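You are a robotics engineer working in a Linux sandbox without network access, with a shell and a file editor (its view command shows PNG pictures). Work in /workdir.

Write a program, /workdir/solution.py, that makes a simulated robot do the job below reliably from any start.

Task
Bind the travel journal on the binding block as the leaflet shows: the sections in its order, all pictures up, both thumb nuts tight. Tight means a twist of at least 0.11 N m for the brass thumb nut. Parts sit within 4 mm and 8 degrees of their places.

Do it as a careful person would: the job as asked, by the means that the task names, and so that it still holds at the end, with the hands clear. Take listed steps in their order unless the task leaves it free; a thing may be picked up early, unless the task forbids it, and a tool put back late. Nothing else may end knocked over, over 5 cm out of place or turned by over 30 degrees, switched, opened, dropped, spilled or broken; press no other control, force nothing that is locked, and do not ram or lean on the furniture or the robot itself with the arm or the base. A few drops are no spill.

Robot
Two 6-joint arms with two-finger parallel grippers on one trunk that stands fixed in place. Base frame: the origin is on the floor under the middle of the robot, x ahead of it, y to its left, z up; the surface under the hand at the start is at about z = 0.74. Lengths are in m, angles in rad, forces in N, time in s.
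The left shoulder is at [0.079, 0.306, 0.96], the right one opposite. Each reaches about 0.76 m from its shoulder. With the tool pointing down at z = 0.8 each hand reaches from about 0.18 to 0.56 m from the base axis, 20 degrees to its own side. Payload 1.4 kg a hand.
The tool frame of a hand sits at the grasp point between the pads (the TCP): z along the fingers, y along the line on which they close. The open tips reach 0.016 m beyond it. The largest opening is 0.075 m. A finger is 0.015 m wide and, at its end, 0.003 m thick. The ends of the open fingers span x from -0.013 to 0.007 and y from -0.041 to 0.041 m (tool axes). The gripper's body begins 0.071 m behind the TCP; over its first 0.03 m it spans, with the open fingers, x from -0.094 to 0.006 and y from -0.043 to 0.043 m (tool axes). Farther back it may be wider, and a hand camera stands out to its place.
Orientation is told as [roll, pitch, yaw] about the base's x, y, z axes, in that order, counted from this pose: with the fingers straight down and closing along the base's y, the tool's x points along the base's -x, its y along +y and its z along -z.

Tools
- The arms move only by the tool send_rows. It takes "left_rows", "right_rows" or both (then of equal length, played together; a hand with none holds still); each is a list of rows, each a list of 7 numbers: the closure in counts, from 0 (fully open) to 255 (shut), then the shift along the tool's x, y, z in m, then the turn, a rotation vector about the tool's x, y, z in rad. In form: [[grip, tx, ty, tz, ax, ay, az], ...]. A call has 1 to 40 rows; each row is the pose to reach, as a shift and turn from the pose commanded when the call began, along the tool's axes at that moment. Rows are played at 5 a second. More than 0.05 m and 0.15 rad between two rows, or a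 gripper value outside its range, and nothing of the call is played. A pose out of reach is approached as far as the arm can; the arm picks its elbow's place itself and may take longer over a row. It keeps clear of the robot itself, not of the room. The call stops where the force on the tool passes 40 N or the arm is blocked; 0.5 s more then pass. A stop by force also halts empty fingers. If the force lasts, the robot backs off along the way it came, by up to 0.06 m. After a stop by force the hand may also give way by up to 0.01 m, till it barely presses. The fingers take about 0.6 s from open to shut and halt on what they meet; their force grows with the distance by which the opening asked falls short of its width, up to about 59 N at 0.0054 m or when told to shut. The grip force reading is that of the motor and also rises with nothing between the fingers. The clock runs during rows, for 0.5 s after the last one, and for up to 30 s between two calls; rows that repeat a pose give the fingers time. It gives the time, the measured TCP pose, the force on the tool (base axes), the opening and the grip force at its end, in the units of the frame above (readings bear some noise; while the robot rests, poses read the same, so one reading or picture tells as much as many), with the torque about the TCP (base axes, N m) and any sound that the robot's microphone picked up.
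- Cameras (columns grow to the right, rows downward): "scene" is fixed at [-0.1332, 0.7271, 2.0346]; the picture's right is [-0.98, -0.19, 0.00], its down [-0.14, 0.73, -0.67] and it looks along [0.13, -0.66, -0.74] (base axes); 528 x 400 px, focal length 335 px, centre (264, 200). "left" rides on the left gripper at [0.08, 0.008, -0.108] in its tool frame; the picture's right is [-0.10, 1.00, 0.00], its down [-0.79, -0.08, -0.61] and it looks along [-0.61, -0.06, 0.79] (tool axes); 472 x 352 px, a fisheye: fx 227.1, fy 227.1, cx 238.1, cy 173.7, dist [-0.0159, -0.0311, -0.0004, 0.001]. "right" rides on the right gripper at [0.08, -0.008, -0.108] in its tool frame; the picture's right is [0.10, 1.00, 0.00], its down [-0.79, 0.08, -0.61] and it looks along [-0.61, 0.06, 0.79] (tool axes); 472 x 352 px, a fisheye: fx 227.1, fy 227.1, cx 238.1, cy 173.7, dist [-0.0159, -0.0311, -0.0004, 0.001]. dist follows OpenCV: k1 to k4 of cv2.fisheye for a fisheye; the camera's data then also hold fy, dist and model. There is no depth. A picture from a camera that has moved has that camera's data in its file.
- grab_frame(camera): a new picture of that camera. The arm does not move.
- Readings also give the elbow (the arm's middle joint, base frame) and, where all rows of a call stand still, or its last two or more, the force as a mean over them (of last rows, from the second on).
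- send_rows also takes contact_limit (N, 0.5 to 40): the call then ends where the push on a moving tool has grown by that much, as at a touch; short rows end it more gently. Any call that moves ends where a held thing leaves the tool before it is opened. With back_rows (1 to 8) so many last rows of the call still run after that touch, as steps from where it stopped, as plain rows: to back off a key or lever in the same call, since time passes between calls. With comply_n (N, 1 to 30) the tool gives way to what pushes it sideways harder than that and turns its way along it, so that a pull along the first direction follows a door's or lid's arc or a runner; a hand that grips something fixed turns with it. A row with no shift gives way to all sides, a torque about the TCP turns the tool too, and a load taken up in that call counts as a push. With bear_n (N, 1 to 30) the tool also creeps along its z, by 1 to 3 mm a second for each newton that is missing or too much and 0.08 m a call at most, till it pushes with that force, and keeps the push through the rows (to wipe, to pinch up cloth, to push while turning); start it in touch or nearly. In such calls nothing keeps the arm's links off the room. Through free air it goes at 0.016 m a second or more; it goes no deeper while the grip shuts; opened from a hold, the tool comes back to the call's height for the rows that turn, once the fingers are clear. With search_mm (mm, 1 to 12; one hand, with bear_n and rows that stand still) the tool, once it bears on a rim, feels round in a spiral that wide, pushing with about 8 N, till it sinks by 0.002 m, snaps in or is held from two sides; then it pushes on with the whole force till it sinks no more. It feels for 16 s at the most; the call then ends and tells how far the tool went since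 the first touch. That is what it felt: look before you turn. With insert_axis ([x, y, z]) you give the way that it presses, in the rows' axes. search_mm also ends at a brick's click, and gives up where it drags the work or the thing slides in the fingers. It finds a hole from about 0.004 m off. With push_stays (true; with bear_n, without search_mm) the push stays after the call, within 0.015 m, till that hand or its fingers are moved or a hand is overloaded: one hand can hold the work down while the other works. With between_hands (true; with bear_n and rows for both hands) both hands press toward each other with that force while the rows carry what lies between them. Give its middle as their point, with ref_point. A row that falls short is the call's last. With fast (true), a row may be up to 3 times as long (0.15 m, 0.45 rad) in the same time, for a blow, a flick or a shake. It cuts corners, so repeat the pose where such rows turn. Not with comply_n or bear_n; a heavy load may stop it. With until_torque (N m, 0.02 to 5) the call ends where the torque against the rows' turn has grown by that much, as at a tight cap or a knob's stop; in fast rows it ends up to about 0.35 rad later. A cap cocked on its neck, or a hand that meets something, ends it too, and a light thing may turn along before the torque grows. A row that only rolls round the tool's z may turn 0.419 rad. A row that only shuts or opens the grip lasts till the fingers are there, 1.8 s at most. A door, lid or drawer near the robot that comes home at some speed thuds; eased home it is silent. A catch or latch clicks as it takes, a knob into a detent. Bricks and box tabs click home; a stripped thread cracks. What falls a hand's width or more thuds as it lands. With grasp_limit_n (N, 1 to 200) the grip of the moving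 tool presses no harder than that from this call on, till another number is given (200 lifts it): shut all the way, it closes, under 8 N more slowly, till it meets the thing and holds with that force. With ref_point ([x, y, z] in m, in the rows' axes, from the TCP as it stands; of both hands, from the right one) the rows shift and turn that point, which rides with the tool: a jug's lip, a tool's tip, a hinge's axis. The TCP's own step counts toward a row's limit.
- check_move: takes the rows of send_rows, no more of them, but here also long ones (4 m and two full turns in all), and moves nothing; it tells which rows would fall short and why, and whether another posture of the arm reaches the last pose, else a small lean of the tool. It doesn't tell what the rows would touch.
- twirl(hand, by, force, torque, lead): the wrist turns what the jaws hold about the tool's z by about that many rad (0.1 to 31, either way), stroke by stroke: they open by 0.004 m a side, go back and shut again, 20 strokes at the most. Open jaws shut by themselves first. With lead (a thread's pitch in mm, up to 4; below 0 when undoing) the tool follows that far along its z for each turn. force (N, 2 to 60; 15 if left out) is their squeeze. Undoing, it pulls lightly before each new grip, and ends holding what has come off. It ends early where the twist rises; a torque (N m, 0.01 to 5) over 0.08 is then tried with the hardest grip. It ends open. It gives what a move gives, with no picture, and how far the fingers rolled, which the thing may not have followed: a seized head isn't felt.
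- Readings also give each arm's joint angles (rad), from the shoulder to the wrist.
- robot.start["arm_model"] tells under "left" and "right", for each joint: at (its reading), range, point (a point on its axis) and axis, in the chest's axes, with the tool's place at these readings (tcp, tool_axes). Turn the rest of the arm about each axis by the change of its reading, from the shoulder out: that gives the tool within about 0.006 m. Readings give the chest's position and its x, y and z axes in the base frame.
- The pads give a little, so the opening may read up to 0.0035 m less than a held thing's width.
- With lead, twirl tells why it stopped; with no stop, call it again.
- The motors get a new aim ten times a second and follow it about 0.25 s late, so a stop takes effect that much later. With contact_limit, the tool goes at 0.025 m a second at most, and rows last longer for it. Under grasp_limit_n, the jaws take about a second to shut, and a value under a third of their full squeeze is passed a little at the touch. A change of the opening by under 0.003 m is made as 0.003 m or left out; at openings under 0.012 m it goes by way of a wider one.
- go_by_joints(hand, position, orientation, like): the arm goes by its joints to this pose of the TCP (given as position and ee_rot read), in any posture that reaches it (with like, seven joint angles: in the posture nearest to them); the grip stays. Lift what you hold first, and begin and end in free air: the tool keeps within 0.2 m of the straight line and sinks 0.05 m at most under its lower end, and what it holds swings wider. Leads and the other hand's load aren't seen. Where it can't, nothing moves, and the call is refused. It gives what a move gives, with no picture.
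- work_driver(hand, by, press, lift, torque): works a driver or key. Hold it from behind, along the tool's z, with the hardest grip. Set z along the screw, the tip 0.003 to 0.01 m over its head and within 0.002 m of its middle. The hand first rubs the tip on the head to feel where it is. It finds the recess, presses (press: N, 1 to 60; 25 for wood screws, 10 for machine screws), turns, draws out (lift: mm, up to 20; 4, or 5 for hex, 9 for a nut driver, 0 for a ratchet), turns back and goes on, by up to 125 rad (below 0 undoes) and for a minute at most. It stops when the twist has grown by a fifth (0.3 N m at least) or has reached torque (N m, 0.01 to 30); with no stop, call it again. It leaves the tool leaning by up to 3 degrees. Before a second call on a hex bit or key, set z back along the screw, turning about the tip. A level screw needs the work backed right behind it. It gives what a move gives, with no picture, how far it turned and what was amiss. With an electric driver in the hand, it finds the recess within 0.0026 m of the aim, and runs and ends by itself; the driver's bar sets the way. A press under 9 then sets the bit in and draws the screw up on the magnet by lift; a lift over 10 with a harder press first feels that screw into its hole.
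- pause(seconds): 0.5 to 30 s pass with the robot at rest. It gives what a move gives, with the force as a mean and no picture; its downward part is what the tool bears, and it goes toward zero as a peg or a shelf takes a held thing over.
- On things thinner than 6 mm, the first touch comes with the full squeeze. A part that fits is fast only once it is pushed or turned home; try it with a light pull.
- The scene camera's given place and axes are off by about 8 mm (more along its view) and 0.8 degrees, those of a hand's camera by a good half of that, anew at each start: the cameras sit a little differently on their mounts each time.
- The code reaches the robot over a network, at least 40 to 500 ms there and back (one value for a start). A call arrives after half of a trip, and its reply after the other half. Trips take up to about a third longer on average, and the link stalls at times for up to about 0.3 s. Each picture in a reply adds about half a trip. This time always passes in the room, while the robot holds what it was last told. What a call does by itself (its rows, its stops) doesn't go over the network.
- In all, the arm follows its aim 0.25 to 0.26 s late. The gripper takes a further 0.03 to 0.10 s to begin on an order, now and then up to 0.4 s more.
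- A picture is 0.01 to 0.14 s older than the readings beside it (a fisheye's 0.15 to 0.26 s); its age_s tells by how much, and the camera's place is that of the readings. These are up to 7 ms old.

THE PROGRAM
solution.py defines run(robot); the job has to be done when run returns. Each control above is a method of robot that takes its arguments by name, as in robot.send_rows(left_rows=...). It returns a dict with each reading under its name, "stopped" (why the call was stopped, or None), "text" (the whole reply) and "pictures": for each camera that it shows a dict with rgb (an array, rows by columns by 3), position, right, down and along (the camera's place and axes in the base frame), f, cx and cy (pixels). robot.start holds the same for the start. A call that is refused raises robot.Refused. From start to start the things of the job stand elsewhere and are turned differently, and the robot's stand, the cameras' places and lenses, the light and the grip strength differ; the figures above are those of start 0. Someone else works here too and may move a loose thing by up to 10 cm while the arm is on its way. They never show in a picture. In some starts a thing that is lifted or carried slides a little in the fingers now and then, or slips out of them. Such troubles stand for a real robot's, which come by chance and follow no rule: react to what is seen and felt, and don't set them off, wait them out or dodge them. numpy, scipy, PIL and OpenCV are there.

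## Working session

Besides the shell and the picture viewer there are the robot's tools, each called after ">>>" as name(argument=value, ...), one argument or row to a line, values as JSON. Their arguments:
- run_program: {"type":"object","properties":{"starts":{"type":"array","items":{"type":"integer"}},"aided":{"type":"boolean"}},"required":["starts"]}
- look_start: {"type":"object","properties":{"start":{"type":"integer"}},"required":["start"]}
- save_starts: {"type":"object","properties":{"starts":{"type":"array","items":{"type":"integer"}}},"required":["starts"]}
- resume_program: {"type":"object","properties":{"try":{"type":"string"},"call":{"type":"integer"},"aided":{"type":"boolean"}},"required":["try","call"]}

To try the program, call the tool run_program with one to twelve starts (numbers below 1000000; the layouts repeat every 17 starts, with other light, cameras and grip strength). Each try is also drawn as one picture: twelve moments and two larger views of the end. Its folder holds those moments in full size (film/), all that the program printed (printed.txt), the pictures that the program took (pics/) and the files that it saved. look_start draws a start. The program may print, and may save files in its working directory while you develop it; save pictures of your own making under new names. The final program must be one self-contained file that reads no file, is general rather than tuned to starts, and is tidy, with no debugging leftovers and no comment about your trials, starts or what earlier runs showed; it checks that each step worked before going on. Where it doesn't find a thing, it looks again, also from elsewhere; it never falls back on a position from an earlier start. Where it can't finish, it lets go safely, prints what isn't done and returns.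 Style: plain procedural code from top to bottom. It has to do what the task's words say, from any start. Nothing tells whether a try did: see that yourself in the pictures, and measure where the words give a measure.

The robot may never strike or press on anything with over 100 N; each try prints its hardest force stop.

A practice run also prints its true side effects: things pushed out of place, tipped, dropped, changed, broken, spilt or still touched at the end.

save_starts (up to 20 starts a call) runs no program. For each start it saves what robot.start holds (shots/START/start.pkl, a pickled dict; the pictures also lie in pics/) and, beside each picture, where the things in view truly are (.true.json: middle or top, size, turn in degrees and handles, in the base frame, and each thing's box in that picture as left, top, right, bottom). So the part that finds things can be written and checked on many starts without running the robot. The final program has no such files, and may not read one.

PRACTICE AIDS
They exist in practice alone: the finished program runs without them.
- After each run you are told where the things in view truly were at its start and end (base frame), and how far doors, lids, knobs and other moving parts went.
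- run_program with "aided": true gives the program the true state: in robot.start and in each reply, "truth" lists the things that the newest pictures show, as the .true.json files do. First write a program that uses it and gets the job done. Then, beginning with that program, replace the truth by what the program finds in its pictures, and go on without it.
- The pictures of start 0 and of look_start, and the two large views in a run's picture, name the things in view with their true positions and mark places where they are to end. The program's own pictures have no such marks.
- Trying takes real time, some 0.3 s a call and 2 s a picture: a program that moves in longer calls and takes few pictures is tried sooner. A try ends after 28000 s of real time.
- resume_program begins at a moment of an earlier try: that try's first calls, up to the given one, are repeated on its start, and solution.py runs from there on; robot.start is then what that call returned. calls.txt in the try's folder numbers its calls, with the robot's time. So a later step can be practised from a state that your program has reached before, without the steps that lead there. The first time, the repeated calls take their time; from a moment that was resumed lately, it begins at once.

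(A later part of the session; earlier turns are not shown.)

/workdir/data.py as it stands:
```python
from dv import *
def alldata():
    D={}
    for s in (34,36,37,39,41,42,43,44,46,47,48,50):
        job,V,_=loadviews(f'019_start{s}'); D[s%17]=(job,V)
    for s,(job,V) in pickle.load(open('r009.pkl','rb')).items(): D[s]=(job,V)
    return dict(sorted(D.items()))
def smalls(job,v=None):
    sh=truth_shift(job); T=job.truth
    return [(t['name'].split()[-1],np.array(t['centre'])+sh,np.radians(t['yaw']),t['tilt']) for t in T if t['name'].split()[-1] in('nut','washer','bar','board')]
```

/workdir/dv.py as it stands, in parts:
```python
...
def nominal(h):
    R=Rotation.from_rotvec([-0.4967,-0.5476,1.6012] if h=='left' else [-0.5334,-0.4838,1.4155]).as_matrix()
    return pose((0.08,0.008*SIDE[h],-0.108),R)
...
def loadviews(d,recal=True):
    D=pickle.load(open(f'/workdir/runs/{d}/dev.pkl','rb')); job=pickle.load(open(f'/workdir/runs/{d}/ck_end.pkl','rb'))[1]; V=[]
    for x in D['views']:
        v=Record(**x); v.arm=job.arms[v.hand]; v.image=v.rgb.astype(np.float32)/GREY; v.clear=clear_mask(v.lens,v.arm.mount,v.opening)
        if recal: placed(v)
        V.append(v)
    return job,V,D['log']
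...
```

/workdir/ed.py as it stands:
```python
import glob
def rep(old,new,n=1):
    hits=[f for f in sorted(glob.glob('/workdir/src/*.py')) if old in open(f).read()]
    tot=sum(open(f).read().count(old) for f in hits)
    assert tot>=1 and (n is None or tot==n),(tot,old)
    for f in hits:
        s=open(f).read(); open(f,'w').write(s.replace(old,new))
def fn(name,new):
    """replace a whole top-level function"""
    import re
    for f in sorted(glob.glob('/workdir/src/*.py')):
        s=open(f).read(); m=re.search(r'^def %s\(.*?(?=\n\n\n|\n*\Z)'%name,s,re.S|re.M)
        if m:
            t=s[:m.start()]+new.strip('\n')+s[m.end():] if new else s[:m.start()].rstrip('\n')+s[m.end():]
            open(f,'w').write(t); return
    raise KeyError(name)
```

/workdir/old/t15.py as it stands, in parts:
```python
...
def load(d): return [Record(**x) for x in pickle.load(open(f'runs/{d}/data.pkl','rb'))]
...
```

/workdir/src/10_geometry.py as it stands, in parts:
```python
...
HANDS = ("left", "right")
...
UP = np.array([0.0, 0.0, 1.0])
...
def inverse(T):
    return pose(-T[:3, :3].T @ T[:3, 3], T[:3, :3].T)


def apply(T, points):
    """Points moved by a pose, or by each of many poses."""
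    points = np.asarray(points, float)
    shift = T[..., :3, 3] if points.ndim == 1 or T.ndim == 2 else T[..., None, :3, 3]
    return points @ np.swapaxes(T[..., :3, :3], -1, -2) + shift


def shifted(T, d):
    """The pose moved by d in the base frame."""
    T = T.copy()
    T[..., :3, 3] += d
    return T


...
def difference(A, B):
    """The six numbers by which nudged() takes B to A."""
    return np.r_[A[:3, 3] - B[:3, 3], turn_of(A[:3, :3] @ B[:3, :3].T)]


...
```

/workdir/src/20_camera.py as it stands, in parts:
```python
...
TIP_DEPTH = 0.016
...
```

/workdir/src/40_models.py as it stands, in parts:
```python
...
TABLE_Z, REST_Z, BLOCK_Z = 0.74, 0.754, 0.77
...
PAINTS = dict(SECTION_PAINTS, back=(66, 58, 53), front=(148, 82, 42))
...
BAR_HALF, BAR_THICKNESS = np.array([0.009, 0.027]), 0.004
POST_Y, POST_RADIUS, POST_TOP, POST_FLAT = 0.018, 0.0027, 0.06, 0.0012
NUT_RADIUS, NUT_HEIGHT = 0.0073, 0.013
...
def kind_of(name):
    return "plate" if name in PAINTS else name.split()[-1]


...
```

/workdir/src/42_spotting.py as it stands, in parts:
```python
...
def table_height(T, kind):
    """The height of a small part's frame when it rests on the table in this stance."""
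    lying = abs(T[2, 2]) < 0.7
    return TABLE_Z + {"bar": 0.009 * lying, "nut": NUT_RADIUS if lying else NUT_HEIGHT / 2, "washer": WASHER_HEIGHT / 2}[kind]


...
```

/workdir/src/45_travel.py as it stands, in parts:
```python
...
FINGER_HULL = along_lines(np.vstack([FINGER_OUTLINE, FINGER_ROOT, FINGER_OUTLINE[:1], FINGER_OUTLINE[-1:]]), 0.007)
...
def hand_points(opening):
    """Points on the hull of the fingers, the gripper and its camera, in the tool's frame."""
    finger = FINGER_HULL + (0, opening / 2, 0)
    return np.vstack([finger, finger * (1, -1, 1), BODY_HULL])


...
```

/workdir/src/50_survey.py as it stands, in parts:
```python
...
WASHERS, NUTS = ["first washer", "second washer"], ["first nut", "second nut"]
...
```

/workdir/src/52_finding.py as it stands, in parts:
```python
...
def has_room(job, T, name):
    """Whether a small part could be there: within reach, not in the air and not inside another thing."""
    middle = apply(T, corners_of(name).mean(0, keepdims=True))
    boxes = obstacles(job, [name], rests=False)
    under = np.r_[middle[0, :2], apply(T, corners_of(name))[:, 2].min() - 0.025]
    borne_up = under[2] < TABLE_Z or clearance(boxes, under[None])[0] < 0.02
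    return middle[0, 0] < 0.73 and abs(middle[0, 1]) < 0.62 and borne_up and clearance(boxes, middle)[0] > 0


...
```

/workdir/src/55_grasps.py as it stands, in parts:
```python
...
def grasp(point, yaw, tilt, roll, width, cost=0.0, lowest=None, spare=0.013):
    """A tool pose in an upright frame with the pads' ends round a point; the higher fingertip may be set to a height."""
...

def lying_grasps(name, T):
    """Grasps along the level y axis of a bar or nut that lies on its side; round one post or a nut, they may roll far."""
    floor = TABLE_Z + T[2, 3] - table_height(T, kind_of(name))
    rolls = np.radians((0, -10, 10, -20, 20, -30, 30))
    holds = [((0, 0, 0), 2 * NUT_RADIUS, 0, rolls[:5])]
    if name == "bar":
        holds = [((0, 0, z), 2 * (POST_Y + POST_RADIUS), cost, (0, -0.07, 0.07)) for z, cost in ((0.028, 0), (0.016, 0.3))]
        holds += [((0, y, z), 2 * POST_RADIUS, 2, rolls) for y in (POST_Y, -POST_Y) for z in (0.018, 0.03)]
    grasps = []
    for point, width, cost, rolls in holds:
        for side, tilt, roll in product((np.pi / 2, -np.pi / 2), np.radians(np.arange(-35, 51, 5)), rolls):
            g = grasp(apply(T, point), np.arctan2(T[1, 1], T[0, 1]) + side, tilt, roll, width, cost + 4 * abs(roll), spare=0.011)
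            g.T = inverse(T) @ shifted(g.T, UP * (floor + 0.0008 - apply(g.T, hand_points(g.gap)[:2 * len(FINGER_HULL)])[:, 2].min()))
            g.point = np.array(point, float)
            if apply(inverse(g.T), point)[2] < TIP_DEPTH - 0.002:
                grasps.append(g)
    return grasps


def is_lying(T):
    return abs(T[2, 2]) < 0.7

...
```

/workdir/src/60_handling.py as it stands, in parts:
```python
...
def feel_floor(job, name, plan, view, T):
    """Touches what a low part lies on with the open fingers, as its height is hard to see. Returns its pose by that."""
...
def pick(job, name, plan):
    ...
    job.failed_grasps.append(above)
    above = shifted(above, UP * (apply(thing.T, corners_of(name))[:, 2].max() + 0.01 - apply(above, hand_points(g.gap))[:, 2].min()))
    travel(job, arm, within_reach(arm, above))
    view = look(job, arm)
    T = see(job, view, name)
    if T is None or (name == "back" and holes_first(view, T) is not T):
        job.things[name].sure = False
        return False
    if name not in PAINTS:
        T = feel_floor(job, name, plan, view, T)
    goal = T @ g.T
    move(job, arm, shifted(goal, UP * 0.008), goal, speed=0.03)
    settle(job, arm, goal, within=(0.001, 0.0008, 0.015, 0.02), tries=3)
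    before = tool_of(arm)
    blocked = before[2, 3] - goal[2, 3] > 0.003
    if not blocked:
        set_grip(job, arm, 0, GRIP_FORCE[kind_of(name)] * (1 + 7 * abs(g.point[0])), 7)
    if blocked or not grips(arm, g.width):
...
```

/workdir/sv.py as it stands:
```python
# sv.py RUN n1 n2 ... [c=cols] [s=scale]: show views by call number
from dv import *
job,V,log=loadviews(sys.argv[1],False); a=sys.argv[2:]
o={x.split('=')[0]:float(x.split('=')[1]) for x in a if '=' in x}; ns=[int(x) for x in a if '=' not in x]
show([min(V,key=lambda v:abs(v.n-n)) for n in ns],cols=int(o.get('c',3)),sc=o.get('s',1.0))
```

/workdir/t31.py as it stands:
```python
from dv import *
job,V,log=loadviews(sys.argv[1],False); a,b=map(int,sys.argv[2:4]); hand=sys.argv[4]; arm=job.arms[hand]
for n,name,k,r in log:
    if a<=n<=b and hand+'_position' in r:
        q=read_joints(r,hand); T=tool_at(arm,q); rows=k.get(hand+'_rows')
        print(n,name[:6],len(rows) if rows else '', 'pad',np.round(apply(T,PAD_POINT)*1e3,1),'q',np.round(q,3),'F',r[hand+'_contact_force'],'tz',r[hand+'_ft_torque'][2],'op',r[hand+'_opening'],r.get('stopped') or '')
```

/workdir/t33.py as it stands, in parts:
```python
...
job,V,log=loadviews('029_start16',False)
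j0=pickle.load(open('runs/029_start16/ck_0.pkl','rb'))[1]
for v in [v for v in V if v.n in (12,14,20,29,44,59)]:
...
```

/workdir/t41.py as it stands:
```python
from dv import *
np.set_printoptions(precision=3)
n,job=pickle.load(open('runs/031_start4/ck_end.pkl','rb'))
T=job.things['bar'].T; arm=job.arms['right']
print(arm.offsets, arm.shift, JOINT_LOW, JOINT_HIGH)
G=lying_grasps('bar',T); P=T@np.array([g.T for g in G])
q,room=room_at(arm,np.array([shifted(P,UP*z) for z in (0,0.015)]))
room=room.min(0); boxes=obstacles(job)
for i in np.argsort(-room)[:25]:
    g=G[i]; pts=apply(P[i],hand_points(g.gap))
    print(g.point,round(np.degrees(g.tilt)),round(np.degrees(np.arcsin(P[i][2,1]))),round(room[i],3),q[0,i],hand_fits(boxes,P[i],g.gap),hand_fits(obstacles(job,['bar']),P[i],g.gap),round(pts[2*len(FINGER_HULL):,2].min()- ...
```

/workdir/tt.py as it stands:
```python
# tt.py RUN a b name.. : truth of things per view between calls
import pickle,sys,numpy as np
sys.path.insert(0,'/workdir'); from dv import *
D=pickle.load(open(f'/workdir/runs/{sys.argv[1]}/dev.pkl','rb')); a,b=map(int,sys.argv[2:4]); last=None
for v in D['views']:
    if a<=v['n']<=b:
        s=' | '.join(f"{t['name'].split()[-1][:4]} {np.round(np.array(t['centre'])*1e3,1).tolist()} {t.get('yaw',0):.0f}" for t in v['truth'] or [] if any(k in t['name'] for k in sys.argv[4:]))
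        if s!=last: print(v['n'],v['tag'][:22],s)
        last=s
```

```bash
cd /workdir; for s in 4 11 15 7 8; do echo == $s; grep "!!\|STOPPED\|REFUSED" runs/032_start$s/trace.txt | cut -c1-140; done; grep -v "settle\|fit_outline" runs/032_start4/trace.txt | head -48 | cut -c1-140
```

```text
== 4
 141    305   !! stand_bar_on_block: the bar is not to be found
 203    424  !! set_bar: the bar is not to be found
 265    543  !! set_bar: the bar is not to be found
 327    662  !! set_bar: the bar is not to be found
 389    781  !! set_bar: the bar is not to be found
 451    899  !! set_bar: the bar is not to be found
== 11
 312    754   !! slide: the right arm was stopped: a pose was out of reach
 436   1047  !! look_at_block: the block is not where it was
 508   1203  !! look_at_block: the block is not where it was
 542   1277  !! look_at_block: the block is not where it was
 565   1330   [STOPPED send_rows: stopped in row 11 (right hand): the held thing left the tool; the commanded pose is now the measured one]
 567   1332   !! feel_nut: the right arm was stopped: stopped in row 11 (right hand): the held thing left the tool; the commanded pose is no
 607   1431  !! look_at_block: the block is not where it was
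== 15
 179    517  !! set_bar: the bar does not go into its pocket
 511   1362  !! lay_plate: there is no way to take the front
 513   1367  !! lay_plate: there is no way to take the front
 515   1371  !! lay_plate: there is no way to take the front
 517   1374  !! lay_plate: there is no way to take the front
 519   1378  !! lay_plate: there is no way to take the front
 521   1382  !! lay_plate: there is no way to take the front
== 7
 505   1292  !! put_washer: the first washer could not be taken
 686   1804  !! put_washer: the first washer could not be taken
 875   2314  !! grip_nut: the fingers missed the first nut
 886   2335  !! grip_nut: the fingers missed the first nut
 897   2356  !! grip_nut: the fingers missed the first nut
 929   2440  !! grip_nut: the fingers missed the first nut
1017   2691  !! grip_nut: the fingers missed the first nut
1158   3024  !! grip_nut: the fingers missed the first nut
== 8
 298    764  !! look_at_block: the block is not where it was
 673   1702  !! put_washer: the first washer is not on its post
 781   1993   !! inspect_small: there is no room to look
 783   1997   !! inspect_small: there is no room to look
 785   2000   !! inspect_small: there is no room to look
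 787   2004   !! inspect_small: there is no room to look
 789   2007   !! inspect_small: there is no room to look
   0      0 survey 
  38     97 ## checkpoint 0
  38     97 set_bar 
  38     97  inspect_small bar
  41    107   fit_small  -> fit s0.71 v1.00 m0.71 <701.2 -164.9 748.3 y-136.1 l82.6>
  43    111   fit_small  -> fit s0.79 v1.00 m0.79 <698.1 -161.0 746.8 y-135.7 l82.7>
  43    111   inspect_small -> True
  43    111  stand_bar_on_block (,)
  43    111   plan_move  -> R c10.1 p[ 0.  0. 16.] t50 r-0 y0 via<348.0 -180.0 755.0 y140.0 l83.0>
  43    111   pick bar R c10.1 p[ 0.  0. 16.] t50 r-0 y0 via<348.0 -180.0 755.0 y140.0 l83.0>
  45    117    fit_small  -> fit s0.48 v1.00 m0.48 <699.1 -161.4 745.4 y-136.5 l82.4>
  45    117    see bar -> <699.1 -161.4 745.4 y-136.5 l82.4>
  46    120    feel_floor  -> <691.5 -169.6 749.0 y-136.5 l82.4>
  51    129    shut -> 17.3
  53    132    pick -> False
  53    132   inspect_small bar
  55    138    fit_small  -> fit s0.23 v1.00 m0.07 <694.6 -166.1 748.3 y-137.0 l82.5>
  57    142    fit_small  -> fit s0.82 v1.00 m0.82 <709.1 -181.1 748.6 y-144.2 l82.6>
  57    142    inspect_small -> True
  57    142   plan_move  -> R c10.3 p[ 0.  0. 16.] t50 r-0 y0 via<348.0 -180.0 755.0 y140.0 l83.0>
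  57    142   pick bar R c10.3 p[ 0.  0. 16.] t50 r-0 y0 via<348.0 -180.0 755.0 y140.0 l83.0>
  59    147    fit_small  -> fit s0.46 v1.00 m0.46 <708.2 -181.0 745.5 y-142.5 l82.5>
  59    147    see bar -> <708.2 -181.0 745.5 y-142.5 l82.5>
  60    151    feel_floor  -> <700.3 -187.4 749.0 y-142.5 l82.5>
  65    160    shut -> 10.2
  67    163    pick -> False
  67    163   inspect_small bar
  69    168    fit_small  -> fit s0.28 v1.00 m0.11 <698.2 -183.2 748.5 y-139.0 l82.6>
  71    172    fit_small  -> fit s0.83 v1.00 m0.83 <723.6 -202.8 745.2 y-148.9 l82.8>
  73    175    fit_small  -> fit s0.82 v1.00 m0.82 <722.0 -202.8 748.2 y-148.7 l82.7>
  73    175    inspect_small -> False
  81    192   likely_places (,,,) bar -> ()
 111    246   likely_places . bar -> ()
 141    305   likely_places . bar -> ()
 141    305   !! stand_bar_on_block: the bar is not to be found
 141    305 free_hands 
 143    311 set_bar 
 173    365  likely_places . bar -> ()
 203    424  likely_places . bar -> ()
 203    424  !! set_bar: the bar is not to be found
 203    424 free_hands 
 205    430 set_bar 
 235    484  likely_places . bar -> ()
 265    543  likely_places . bar -> ()
 265    543  !! set_bar: the bar is not to be found
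 265    543 free_hands 
 267    549 set_bar 
 297    603  likely_places . bar -> ()
```

```bash
cd /workdir && python sv.py 032_start4 45 53 59 && python tt.py 032_start4 40 75 bar | cut -c1-100; python t31.py 032_start4 44 53 right | cut -c1-200
```

```text
41 look_at: bar [719.0, -143.0, 746.0] 43
55 look_at: bar [732.0, -165.0, 746.0] 36
69 look_at: bar [745.0, -189.0, 746.0] 35
44 send_r 22 pad [ 709.6 -155.3  773.9] q [ 0.14  1.24  0.84  0.23  1.15 -0.44] F [-0.5, -0.6, 0.6] tz -0.02 op 0.052 
46 send_r 14 pad [ 714.1 -148.7  748. ] q [ 0.14  1.3   0.83  0.15  1.11 -0.46] F [-5.0, -1.0, 2.2] tz -0.03 op 0.052 
47 send_r 12 pad [ 705.5 -158.7  752.9] q [ 0.13  1.24  0.95  0.11  1.1  -0.47] F [0.8, 0.5, 1.4] tz -0.05 op 0.052 
48 send_r 3 pad [ 704.7 -157.8  752.1] q [ 0.13  1.24  0.95  0.11  1.1  -0.47] F [-3.5, -0.2, 2.6] tz -0.02 op 0.052 
49 send_r 3 pad [ 704.8 -158.1  752. ] q [ 0.13  1.24  0.95  0.11  1.11 -0.47] F [-4.4, 0.1, 2.6] tz 0.04 op 0.052 
50 send_r 3 pad [ 704.8 -158.1  752. ] q [ 0.13  1.24  0.95  0.11  1.11 -0.47] F [-3.0, 1.0, 2.6] tz 0.02 op 0.052 
51 send_r 7 pad [ 706.7 -155.4  756.1] q [ 0.13  1.24  0.95  0.1   1.1  -0.47] F [-2.4, -0.7, 1.0] tz 0.0 op 0.0173 
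52 send_r 4 pad [ 706.6 -155.1  756.2] q [ 0.13  1.24  0.95  0.1   1.1  -0.47] F [-0.3, -0.6, -0.8] tz 0.0 op 0.0524 
53 send_r 8 pad [ 708.7 -156.1  787.5] q [ 0.13  1.18  0.93  0.16  1.1  -0.47] F [0.8, 0.2, -1.4] tz -0.01 op 0.0524 
```

View /workdir/v/a.png

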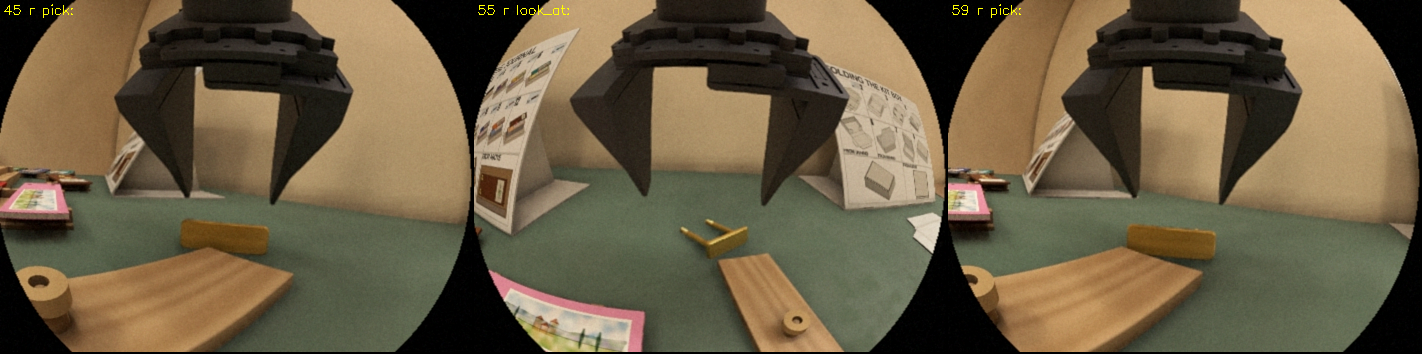

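```bash
cd /workdir && cat > e7.py <<'E'
from ed import *
fn('lying_grasps','''def lying_grasps(name, T):
    """Grasps along the level y axis of a bar or nut that lies on its side; round one post or a nut, they may roll far."""
    floor = TABLE_Z + T[2, 3] - table_height(T, kind_of(name))
    slight, rolls = (0, -0.07, 0.07), np.radians((0, -10, 10, -20, 20, -30, 30))
    holds = [((0, 0, 0), 2 * NUT_RADIUS, 0, rolls[:5])]
    if name == "bar":
        holds = [((0, 0, 0.028), 2 * (POST_Y + POST_RADIUS), 0, slight), ((0, 0, BAR_THICKNESS / 2), 2 * BAR_HALF[1], 0.3, slight)]
        holds += [((0, y, 0.028), 2 * POST_RADIUS, 2, rolls) for y in (POST_Y, -POST_Y)]
    grasps = []
    for point, width, cost, rolls in holds:
        on_posts = point[2] > BAR_THICKNESS
        for side, tilt, roll in product((np.pi / 2, -np.pi / 2), np.radians(np.arange(-35, 51, 5)), rolls):
            g = grasp(apply(T, point), np.arctan2(T[1, 1], T[0, 1]) + side, tilt, roll, width, cost + 4 * abs(roll))
            fingers = hand_points(g.gap)[:2 * len(FINGER_HULL)]
            lowest = floor + (0.004 if name == "bar" and not on_posts else 0.0008)
            g.T, g.point = inverse(T) @ shifted(g.T, UP * (lowest - apply(g.T, fingers)[:, 2].min())), np.array(point, float)
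            at_base = (np.abs(apply(g.T, fingers)[:, ::2] - (0, BAR_THICKNESS / 2)) < (BAR_HALF[0] + 0.004, 0.007)).all(1).any()
            if apply(inverse(g.T), point)[2] < TIP_DEPTH - 0.002 and not (on_posts and at_base):
                grasps.append(g)
    return grasps
''')
rep("""    if name not in PAINTS:
        T = feel_floor(""","""    if name in NUTS + WASHERS:
        T = feel_floor(""")
rep("middle[0, 0] < 0.73 and","middle[0, 0] < 0.77 and")
E
python e7.py; OMP_NUM_THREADS=1 python dry.py 4 | cut -c1-200; python t41.py | head -14; awk '$1>=410 && $1<=470' runs/032_start7/trace.txt | grep -v "see_held\|fit_outline" | cut -c1-135 | head -50
```

```text
4 ba:>R9.9[u0,t50,r0] (0.35,-0.18L) >R4.4[u0,t-30,r-0] (0.35,-0.18) >R2.3[u0,t32,r0] (0.45,0.12) L0.0[u0,t8,r0] | ba:L0.0[u-18,t0,r0] | pu:L0.1[u-18,t0,r0] | ye:L0.5[u0,t-12,r0] | te:L0.7[u-18,t-24,r0
[-0.011 -0.022  0.005  0.065 -0.032  0.026] [ 0.015 -0.002 -0.012] [-1.2  -1.4   0.55 -1.49  0.2  -2.02] [1.2  2.   2.9  1.49 2.94 2.02]
[0.    0.    0.002] 50 0 0.524 [ 0.137  1.172  1.077  0.048  1.146 -0.444] True True 0.0129
[0.    0.    0.002] 45 0 0.355 [ 0.151  1.225  0.913  0.243  1.192 -0.469] True True 0.0267
[0.    0.    0.002] 40 0 0.11 [ 0.165  1.317  0.678  0.468  1.239 -0.489] True True 0.0388
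[0.    0.018 0.028] 40 0 -0.221 [ 0.215  1.468  0.383  0.597  1.269 -0.445] False False 0.0356
[0.    0.    0.002] -20 0 -0.529 [0.146 1.354 0.612 0.821 1.407 2.549] True True 0.0514
[0.    0.    0.002] -25 0 -0.532 [0.133 1.254 0.861 0.597 1.355 2.552] True True 0.0409
[0.    0.    0.002] -30 0 -0.54 [0.12  1.199 1.028 0.41  1.303 2.56 ] True True 0.0302
[0.    0.    0.002] -35 0 -0.554 [0.107 1.168 1.155 0.237 1.251 2.574] True True 0.0193
[0.    0.    0.002] 35 0 -0.79 [ 0.178  1.518 -0.142  1.172  1.287 -0.504] True True 0.0507
[0.    0.    0.002] -15 0 -1.01 [ 0.16   1.523 -0.367  1.712  1.458  2.549] True True 0.0615
[0.    0.    0.028] 40 0 -1.034 [ 0.188  1.543 -0.416  1.336  1.253 -0.468] False False 0.0356
[0.    0.018 0.028] 35 0 -1.714 [ 0.227  1.526 -1.074  2.093  1.313 -0.46 ] False False 0.0475
[ 0.    -0.018  0.028] 40 0 -1.845 [ 0.163  1.543 -1.226  2.163  1.238 -0.49 ] False False 0.0356
 411   1020   pick -> True
 411   1020  put_down 
 416   1034  plan_move  -> L c1.1 p[0. 0. 0.] t20 r0 y-90
 416   1034  pick first washer L c1.1 p[0. 0. 0.] t20 r0 y-90
 420   1048   fit_small  -> fit s1.00 v1.00 m1.00 <345.3 -62.0 744.1 y-40.0 l0.1>
 420   1048   see first washer -> <345.3 -62.0 744.1 y-40.0 l0.1>
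 421   1051   feel_floor  -> <350.5 -57.0 750.5 y-40.0 l0.1>
 424   1057   settle  -> 0.6029
 425   1059   shut -> 0.0
 427   1063   pick -> False
 427   1063  inspect_small first washer
 431   1076   fit_small  -> fit s0.18 v1.00 m0.07 <349.1 -58.2 749.8 y-40.0 l0.1>
 433   1083   fit_small  -> fit s0.21 v1.00 m0.00 <340.3 -61.8 758.8 y14.5 l0.0>
 433   1083   inspect_small -> True
 433   1083  plan_move  -> L c1.3 p[0. 0. 0.] t20 r0 y-105
 433   1083  pick first washer L c1.3 p[0. 0. 0.] t20 r0 y-105
 436   1096   fit_small  -> fit s0.97 v1.00 m0.97 <346.3 -63.4 743.6 y14.4 l0.2>
 436   1096   see first washer -> <346.3 -63.4 743.6 y14.4 l0.2>
 437   1099   feel_floor  -> <346.2 -64.6 742.5 y14.4 l0.2>
 441   1106   settle  -> 5.055
 443   1110   pick -> False
 443   1110  inspect_small first washer
 446   1121   fit_small  -> fit s1.00 v1.00 m0.89 <346.7 -61.1 742.7 y14.4 l0.2>
 448   1128   fit_small  -> fit s0.27 v1.00 m0.00 <340.1 -62.8 757.7 y-13.1 l0.0>
 448   1128   inspect_small -> True
 448   1128  plan_move  -> L c1.7 p[0. 0. 0.] t20 r0 y-60
 448   1128  pick first washer L c1.7 p[0. 0. 0.] t20 r0 y-60
 451   1141   fit_small  -> fit s1.00 v0.94 m1.00 <349.8 -61.4 743.8 y14.1 l0.1>
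 451   1141   see first washer -> <349.8 -61.4 743.8 y14.1 l0.1>
 452   1144   feel_floor  -> <350.8 -62.5 742.5 y14.1 l0.1>
 456   1151   settle  -> 5.631
 458   1154   pick -> False
 458   1154  inspect_small first washer
 461   1166   fit_small  -> fit s1.00 v1.00 m0.90 <347.0 -61.9 742.5 y14.1 l0.1>
 463   1172   fit_small  -> fit s1.00 v1.00 m1.00 <346.1 -61.4 743.7 y14.1 l0.1>
 463   1172   inspect_small -> True
 463   1172  plan_move  -> L c2.1 p[0. 0. 0.] t20 r0 y-15
 463   1172  pick first washer L c2.1 p[0. 0. 0.] t20 r0 y-15
 466   1185   fit_small  -> fit s1.00 v1.00 m1.00 <350.2 -60.2 743.6 y14.1 l0.1>
 466   1185   see first washer -> <350.2 -60.2 743.6 y14.1 l0.1>
 467   1189   feel_floor  -> <351.4 -60.3 742.5 y14.1 l0.1>
```

```bash
cd /workdir && python sv.py 032_start7 413 420 431 436 451 461 s=0.9 && python tt.py 032_start7 405 760 washer | cut -c1-100 | head -20; python t31.py 032_start7 420 443 left | cut -c1-150 | head -24; awk '$1>=400 && $1<=411' runs/032_start7/trace.txt | grep  "pick\|plan_m" | cut -c1-135; grep "pick first washer\|pick second washer\|checkpoint 1[1-4]" runs/032_start7/trace.txt | tail -12 | cut -c1-110
```

```text
411 pick:first washer wash [485.0, -338.0, 758.0] 90 | wash [322.0, -35.0, 761.0] -34
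413 put_down:first washer wash [485.0, -338.0, 758.0] 90 | wash [349.0, -61.0, 762.0] -94
420 pick:first washer wash [485.0, -338.0, 758.0] 90 | wash [347.0, -60.0, 742.0] -94
431 look_at:first washer wash [485.0, -338.0, 758.0] 90 | wash [347.0, -61.0, 742.0] -95
436 pick:first washer wash [347.0, -61.0, 742.0] -95
446 look_at:first washer wash [485.0, -338.0, 758.0] 90 | wash [347.0, -61.0, 742.0] -95
448 look_at:first washer wash [347.0, -61.0, 742.0] -95
461 look_at:first washer wash [485.0, -338.0, 758.0] 90 | wash [347.0, -61.0, 742.0] -95
463 look_at:first washer wash [347.0, -61.0, 742.0] -95
466 pick:first washer wash [485.0, -338.0, 758.0] 90 | wash [347.0, -61.0, 742.0] -95
481 pick:first washer wash [347.0, -61.0, 742.0] -95
492 look_at:first washer wash [485.0, -338.0, 758.0] 90 | wash [347.0, -61.0, 742.0] -95
494 look_at:first washer wash [347.0, -61.0, 742.0] -95
498 pick:first washer wash [485.0, -338.0, 758.0] 90 | wash [347.0, -61.0, 742.0] -95
520 pick:first washer wash [485.0, -338.0, 758.0] 90 | wash [346.0, -60.0, 761.0] -97
523 put_down:first washer wash [485.0, -338.0, 758.0] 90 | wash [323.0, -34.0, 763.0] 128
528 pick:first washer wash [485.0, -338.0, 758.0] 90 | wash [323.0, -36.0, 742.0] 128
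536 pick:first washer wash [485.0, -338.0, 758.0] 90 | wash [321.0, -36.0, 761.0] 129
538 put_down:first washer wash [485.0, -338.0, 758.0] 90 | wash [325.0, -35.0, 763.0] 69
544 pick:first washer wash [485.0, -338.0, 758.0] 90 | wash [324.0, -36.0, 742.0] 69
421 send_r 12 pad [344.  -62.5 750.8] q [-0.86  0.9   1.4   0.77  1.95  1.38] F [1.1, 1.6, 7.0] tz -0.06 op 0.0308 
422 send_r 12 pad [351.8 -55.5 754.6] q [-0.84  0.9   1.39  0.79  1.95  1.4 ] F [-0.3, -0.2, 0.8] tz 0.03 op 0.0308 
423 send_r 3 pad [352.  -56.5 756.4] q [-0.84  0.9   1.39  0.79  1.95  1.4 ] F [1.1, -1.7, -1.0] tz -0.02 op 0.0308 
424 send_r 3 pad [351.4 -55.9 754.6] q [-0.84  0.9   1.39  0.79  1.95  1.4 ] F [-1.5, 0.8, 0.9] tz 0.0 op 0.0308 
425 send_r 7 pad [352.2 -56.7 756. ] q [-0.84  0.9   1.39  0.79  1.95  1.4 ] F [-0.5, 0.6, 0.0] tz 0.0 op 0.0 
426 send_r 4 pad [352.  -56.5 756.4] q [-0.84  0.9   1.38  0.79  1.95  1.4 ] F [-0.5, -1.2, -0.3] tz 0.0 op 0.0312 
427 send_r 8 pad [352.5 -57.1 785.4] q [-0.84  0.85  1.35  0.88  1.95  1.4 ] F [-0.6, -0.4, -0.8] tz 0.0 op 0.0312 
428 send_r 31 pad [255.  447.8 920.1] q [0.65 0.08 1.94 1.12 1.61 0.13] F [2.0, 0.6, 0.9] tz 0.02 op 0.0312 
429 send_r 2 pad [241.7 452.  919.8] q [0.7  0.06 1.97 1.12 1.59 0.08] F [1.5, 0.1, 1.3] tz -0.05 op 0.0312 
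430 send_r  pad [241.  452.4 920. ] q [0.7  0.06 1.97 1.12 1.59 0.08] F [1.4, 2.2, 0.5] tz -0.05 op 0.0312 
432 send_r  pad [240.5 452.  919.6] q [0.7  0.06 1.97 1.12 1.59 0.08] F [1.0, 1.0, 0.6] tz -0.06 op 0.0312 
434 send_r  pad [240.4 452.2 919.6] q [0.7  0.05 1.97 1.12 1.59 0.08] F [1.5, 0.7, 0.1] tz -0.03 op 0.0312 
435 send_r 31 pad [341.5 -63.6 762.5] q [-0.88  0.8   1.56  0.5   1.82  0.66] F [0.1, 0.6, 0.6] tz 0.04 op 0.0312 
437 send_r 12 pad [347.4 -60.9 750.7] q [-0.87  0.82  1.56  0.47  1.82  0.66] F [-0.9, 1.7, 8.3] tz -0.02 op 0.0312 
438 send_r 10 pad [343.  -65.  750.8] q [-0.88  0.82  1.56  0.47  1.82  0.66] F [-0.4, 1.4, 5.5] tz -0.03 op 0.0312 
439 send_r 3 pad [344.1 -64.4 750.6] q [-0.88  0.83  1.56  0.47  1.82  0.66] F [-2.3, 3.2, 4.9] tz -0.02 op 0.0312 
440 send_r 3 pad [344.4 -64.2 750.6] q [-0.88  0.83  1.56  0.47  1.82  0.66] F [-3.1, 3.2, 4.4] tz -0.03 op 0.0312 
441 send_r 3 pad [344.9 -64.8 751. ] q [-0.88  0.83  1.56  0.47  1.82  0.66] F [-2.2, 3.1, 5.6] tz -0.06 op 0.0312 
442 send_r 4 pad [344.6 -64.9 751.9] q [-0.88  0.82  1.56  0.47  1.82  0.66] F [-0.5, -0.2, 0.5] tz -0.02 op 0.0312 
443 send_r 8 pad [344.8 -65.6 781.9] q [-0.88  0.77  1.52  0.56  1.82  0.66] F [0.7, 0.3, -1.9] tz 0.0 op 0.0312 
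 400    994  plan_move  -> L c2.2 p[0. 0. 0.] t20 r0 y15
 400    994  plan_move  -> R c2.2 p[0. 0. 0.] t10 r0 y15 via<348.0 -60.0 747.5 y-40.0 l0.0>
 400    994  pick first washer R c2.2 p[0. 0. 0.] t10 r0 y15 via<348.0 -60.0 747.5 y-40.0 l0.0>
 411   1020   pick -> True
 631   1651  pick first washer L c4.1 p[0. 0. 0.] t20 r0 y-150
 647   1699  pick first washer L c4.3 p[0. 0. 0.] t20 r0 y-105
 662   1743  pick first washer L c4.6 p[0. 0. 0.] t20 r0 y-45
 677   1785  pick first washer L c5.0 p[0. 0. 0.] t20 r0 y-0
 694   1830  pick first washer R c2.2 p[0. 0. 0.] t10 r0 y90 via<360.0 -60.0 747.5 y-100.0 l0.0>
 702   1863  pick first washer R c2.2 p[0. 0. 0.] t10 r0 y120 via<386.5 39.7 751.5 y-140.0 l0.0>
 717   1908  pick first washer L c1.1 p[0. 0. 0.] t20 r0 y90
 739   1955 ## checkpoint 12
 744   1971  pick second washer R c1.5 p[0. 0. 0.] t0 r0 y75 via<386.5 39.7 751.5 y-120.0 l0.0>
 756   2005  pick second washer L c0.4 p[0. 0. 0.] t10 r0 y135
 774   2047 ## checkpoint 13
 811   2150 ## checkpoint 14
```

View /workdir/v/a.png

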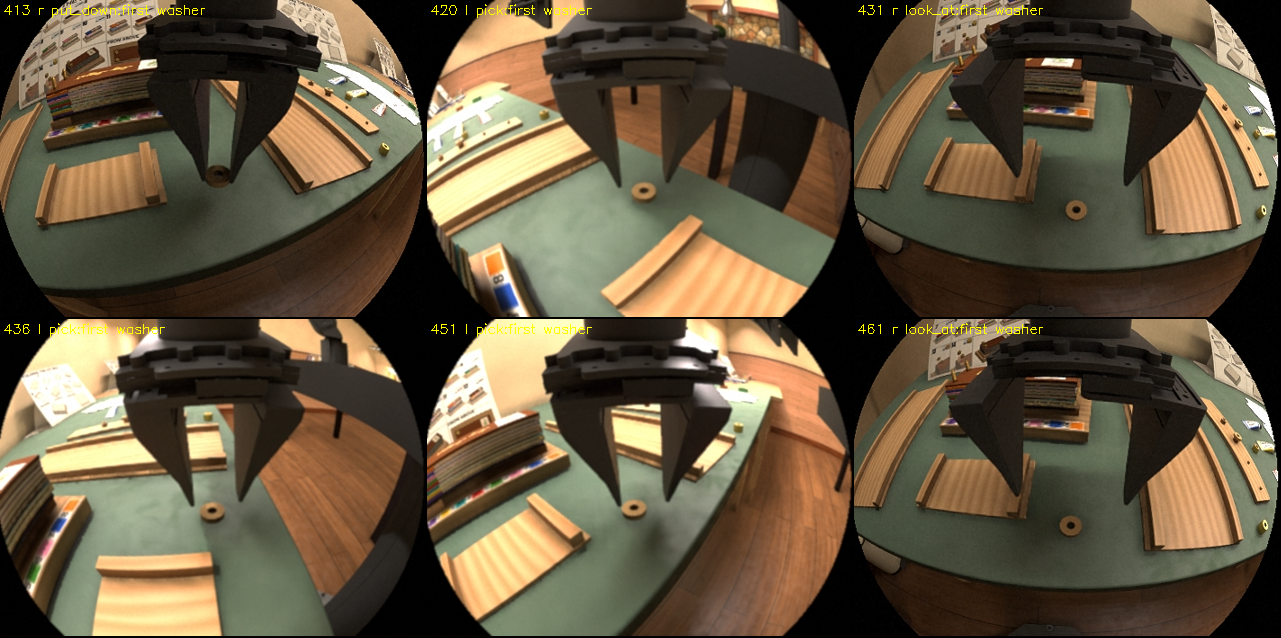

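```bash
cd /workdir && cat > t43.py <<'E'
from dv import *
np.set_printoptions(precision=1)
import glob
for d in sorted(glob.glob('runs/03[12]_*')):
    n,job=pickle.load(open(d+'/ck_0.pkl','rb')); n,j2=pickle.load(open(d+'/ck_end.pkl','rb'))
    for h in HANDS:
        a=job.arms[h]; b=j2.arms[h]
        print(d[5:],h[0],'mount',difference(a.mount,nominal(h))*1e3,'f %.1f'%a.lens.f,'z',round(job.errors[15*HANDS.index(h)+8]*1e3,1),'wrist',difference(b.wrist,np.eye(4))*1e3, 'offs',b.offsets*1e3)
E
python t43.py; grep -h "feel_floor" -B2 runs/032_start{7,1,3,10}/trace.txt | grep "see \|feel_floor" | awk '{printf "%s ", $(NF-2); if (NR%2==0) printf "| "}'; cat hd.py
```

```text
031_start0 l mount [ 2.2 -0.1  1.1 -3.7  2.1 -6.7] f 227.1 z -0.7 wrist [ 0.2 -0.2  0.  -1.7 -0.5  1. ] offs [ -0.4 -19.9  -2.8 -23.7   9.4  42.7]
031_start0 r mount [ 2.9 -1.5 -3.6  4.3  1.6 -2.5] f 227.1 z 0.7 wrist [ 0.7  0.4  0.1  1.5  0.1 -0.2] offs [  0.2 -16.6   7.9 -11.8 -11.7  54.3]
031_start16 l mount [ 2.8 -5.2 -3.8  4.  -0.3  0.4] f 227.1 z -0.3 wrist [ 0.2 -0.2  0.3  2.7 -0.2 -0.9] offs [ 10.1 -10.3  10.2  11.   41.9 -60.1]
031_start16 r mount [ 1.7  0.5 -0.1 -1.9 -1.5 -5.5] f 227.1 z -0.8 wrist [ 0.5  1.  -0.8  0.4  1.4 -1.2] offs [  8.1 -15.1   8.4  83.5  40.4 -22.8]
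031_start2 l mount [-1.4  2.6  4.1 -3.8 -3.7 -1.7] f 227.1 z 0.3 wrist [-0.3  0.2  0.9  3.1 -2.6  0.5] offs [  1.4 -18.3 -22.5 -37.7   6.8 -23.4]
031_start2 r mount [-1.3 -0.4  1.3 -1.4 -1.3  5.4] f 227.1 z 2.5 wrist [ 0.6  0.3  0.6  3.5 -3.6 -0.3] offs [ -0.1 -13.9  -2.9  32.6  10.4  41.5]
031_start4 l mount [-6.3 -2.  12.1 -7.7  2.8  2.1] f 227.1 z 0.8 wrist [ 0.5 -0.  -0.6  1.1  3.8  0.6] offs [  6.9 -13.   -9.9  66.9  30.3  67.8]
031_start4 r mount [ 1.7 -2.1  0.7 -0.6 -5.4  2.7] f 227.1 z -1.6 wrist [-0.2  0.5 -0.3  0.4 -0.9 -0.1] offs [-11.2 -22.3   4.8  65.2 -31.8  25.5]
032_start1 l mount [ 0.3  0.9 -1.3 -4.2 -6.1 -1.5] f 227.1 z 1.8 wrist [ 0.7 -0.2  0.6  1.9 -0.8  1.1] offs [  0.4 -12.5   2.4  56.2   6.3  -4.8]
032_start1 r mount [ 2.3 -1.4  2.6 -4.8 -6.6  1.1] f 227.1 z 0.3 wrist [ 0.6  0.6 -0.2  1.1 -8.4 -0.4] offs [ -2.5 -14.5  11.3  -1.2 -11.3  11. ]
032_start10 l mount [-3.9 -0.7 -4.9  0.6 -4.3  1.8] f 227.1 z 2.4 wrist [ 0.5  0.1  1.3  3.2 -1.2  1.1] offs [  5.  -14.9  -2.3  42.2  15.8  30.2]
032_start10 r mount [-1.9 -0.3  1.5  5.5 -0.8 -4. ] f 227.1 z 1.4 wrist [ 0.6  0.6  0.7  3.3  1.6 -1. ] offs [ -3.8 -23.7  22.1  40.2 -24.1 -13.8]
032_start11 l mount [ 0.9 -0.  -8.8 -5.4 -4.1  4.2] f 227.1 z 1.1 wrist [ 0.4  0.  -0.6  5.3 -0.8 -0.6] offs [  8.  -13.8   9.   38.3  40.4 -77.2]
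032_start11 r mount [-5.7  1.4 -1.6  1.2  3.4 -1.4] f 227.1 z -2.0 wrist [ 0.4  0.9 -0.3  2.5  4.3 -0. ] offs [ -7.5  -3.6  15.9  32.4 -33.2  43.7]
032_start15 l mount [-3.2  1.5  2.8 -2.1 -5.  -6.7] f 227.1 z 1.0 wrist [ 0.8 -0.1  0.1 -0.9  0.5  0.8] offs [ -2.3 -16.5   8.1   6.4  -1.5 -24.5]
032_start15 r mount [ 0.5  5.7  0.7  2.2  4.2 -3. ] f 227.1 z 1.3 wrist [ 0.6  1.1  0.1  6.1  1.1 -1.9] offs [  0.2 -16.4   1.7  55.9   9.8 -18.9]
032_start3 l mount [ 2.9  3.1  0.7 -8.7  4.8 -2. ] f 227.1 z 0.4 wrist [ 0.4  0.2 -0.8  0.5  1.2 -0.1] offs [ -2.9 -12.9  -0.5  21.4 -14.2  16.4]
032_start3 r mount [-0.1 -2.4 -1.6 -2.6  1.6  1.1] f 227.1 z -0.4 wrist [ 0.2  1.1 -0.7  5.4  1.9 -1.2] offs [ -4.3 -15.8   4.7  15.9 -28.4  17.4]
032_start4 l mount [-6.3 -2.  12.1 -7.7  2.8  2.1] f 227.1 z 1.6 wrist [ 0.5  0.4  0.3  1.5  3.4 -0. ] offs [  7.  -12.9  -8.2  65.8  30.2  66.9]
032_start4 r mount [ 1.7 -2.1  0.8 -0.6 -5.3  2.6] f 227.1 z -1.1 wrist [-0.5  0.4 -0.2 -0.6 -0.7 -0.1] offs [ -8.8 -18.3   5.8  58.5 -28.1  27.8]
032_start7 l mount [-1.9  2.9  0.4 -9.8 -3.2  3.3] f 227.1 z 1.0 wrist [ 0.2 -0.5 -0.   1.6  0.1  0.6] offs [ -7.6 -11.7   8.5   7.3 -26.1  12.5]
032_start7 r mount [ 0.6  5.2  1.9 -5.5 -3.9 -0.8] f 227.1 z 1.7 wrist [ 0.5  0.5  1.1  4.7  1.5 -1.9] offs [  8.3 -13.6  -0.1  78.5  20.9 -43.6]
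032_start8 l mount [-4.9  1.2  2.7 -2.1  2.5 -1.3] f 227.1 z 2.6 wrist [-0.1 -0.3  0.6  1.7  3.2  1.1] offs [ -0.8 -19.3   9.3  44.7   6.   66. ]
032_start8 r mount [-2.6 -2.1  2.3  2.2  5.7  4.6] f 227.1 z 2.1 wrist [ 0.4  0.6  1.1  4.1  2.9 -1.3] offs [  5.9 -16.   22.4   6.2  33.1  -9.9]
739.1 739.1 | 770.0 770.0 | 758.3 758.3 | 744.4 742.5 | 743.6 742.5 | 743.3 742.5 | 742.3 742.5 | 744.1 750.5 | 743.6 742.5 | 743.8 742.5 | 743.6 742.5 | 742.2 750.5 | 744.1 742.5 | 743.3 742.5 | 742.9 742.5 | 741.9 742.5 | 742.4 742.5 | 743.3 742.5 | 743.1 750.5 | 741.7 742.5 | 742.9 750.5 | 742.2 742.5 | 743.5 742.5 | 743.0 742.5 | 742.9 742.5 | 743.8 742.5 | 745.9 746.5 | 758.2 758.2 | 746.5 746.5 | 747.3 746.5 | 751.6 750.5 | 747.1 746.5 | 751.1 750.5 | 740.1 740.1 | 770.0 770.0 | 758.1 758.1 | 758.3 758.3 | 746.8 746.5 | 745.7 747.3 | 744.4 747.3 | 746.1 747.3 | 747.6 754.5 | 737.4 737.4 | 770.0 770.0 | 758.0 758.0 | 742.3 742.5 | 757.5 757.5 | 742.7 742.5 | 746.4 746.5 | 747.0 746.5 | 747.2 746.5 | 754.6 754.5 | 747.0 746.5 | 734.8 734.8 | 770.0 770.0 | 758.2 758.2 | 746.6 746.5 | 757.8 757.8 | 746.7 746.5 | 745.9 746.5 | 751.0 750.5 | 745.6 746.5 | 751.5 750.5 | # hd.py RUN first last: held estimate against truth
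from dv import *
job,V,log=loadviews(sys.argv[1],False)
def tr_of(v,name):
    key={'bar':'post bar','back':'back cover','front':'front cover'}.get(name,name.split()[-1])
    return [t for t in v.truth or [] if key in t['name'] and 'centre' in t]
for v in V:
    if int(sys.argv[2])<=v.n<=int(sys.argv[3]) and v.held:
        name,H=v.held; T=v.T@inverse(v.mount)@H
        c=apply(T,(0,0,.0295) if name=='bar' else (0,0,-.002) if name in PAINTS else (0,0,0))
        ts=sorted(tr_of(v,name),key=lambda t:np.linalg.norm(t['centre']-c))
        if ts: t=ts[0]; print(v.n,v.tag,'est-true',(c-t['centre'])*1e3,'true',np.array(t['centre'])*1e3,t['yaw'],t['tilt'],'est',np.degrees(yaw_of(T)).round(1),'lean',np.degrees(T[:2,2]).round(1),'H',H[:3,3]*1e3)
```

```bash
cd /workdir && grep -n "def find_mount" -B32 -A26 src/20_camera.py
```

```text
223-def like_darker(values):
224-    return highest(-values.sum(-1))
225-
226-
227-def like_brighter(values):
228-    return highest(values.sum(-1))
229-
230-
231-def brassiness(values):
232-    return values @ np.float32([0.8, 0.4, -1.2]) / (values.sum(-1) + 0.3) ** 0.75
233-
234-
235-def like_brass(values):
236-    return highest(brassiness(values))
237-
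238-
239-def like_shiny(values):
240-    """Rates brass that may be burnt out by the light."""
241-    return highest(brassiness(values) + 2.5 * np.maximum(values[..., 1] - 1.8, 0))
242-
243-
244-def finger_edges(opening):
245-    edges = []
246-    for sign in (1, -1):
247-        corners = (FINGER_OUTLINE + (0, opening / 2, 0)) * (1, sign, 1)
248-        outward = [(0, sign, 0), (0, sign, 0), (0, 0, 1), (0, -sign, 0), (0, -sign, 0), (0, -sign, 0)]
249-        for a, b, out in zip(corners[:-1], corners[1:], outward):
250-            trim = 0.08 if np.linalg.norm(b - a) > 0.004 else 0.1
251-            edges.append(line_edge(a + trim * (b - a), b - trim * (b - a), out, like_darker, 0.003))
252-    return edges
253-
254-
255:def find_mount(view, nominal, opening):
256-    """The camera's true place on its hand, from the fingers in a picture with a light background."""
257-    own = Record(image=view.image, lens=view.lens, T=np.eye(4), clear=np.ones(view.image.shape[:2], np.float32))
258-    edges = finger_edges(opening)
259-    lever = np.eye(6)
260-    lever[:3, 3:] = np.cross(np.eye(3), inverse(nominal)[:3, 3]).T
261-    spread = lever @ np.diag([0.0035] * 3 + [0.005] * 3) ** 2 @ lever.T
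262-    fit = fit_outline(own, inverse(nominal), lambda eye: edges, spread, (18, 12, 8, 5, 3, 2, 2))
263-    return inverse(fit.T), fit.support
264-
265-
266-# ---------------------------------------------------------------- searching a picture for a flat pattern
267-
268-WORK_AREA = np.array([[0.12, -0.66], [0.86, 0.66]])
269-
270-
271-def patch(u0, u1, v0, v1, step=0.008):
272-    """Points spread over a rectangle."""
273-    u, v = np.meshgrid(*[np.linspace(a, b, 1 + int(round((b - a) / step))) for a, b in ((u0, u1), (v0, v1))])
274-    return np.stack([u.ravel(), v.ravel(), 0 * u.ravel()], 1)
275-
276-
277-def border(u0, u1, v0, v1, step=0.012):
278-    return np.vstack([patch(u0, u1, v0, v0, step), patch(u0, u1, v1, v1, step),
279-                      patch(u0, u0, v0, v1, step), patch(u1, u1, v0, v1, step)])
280-
281-
```

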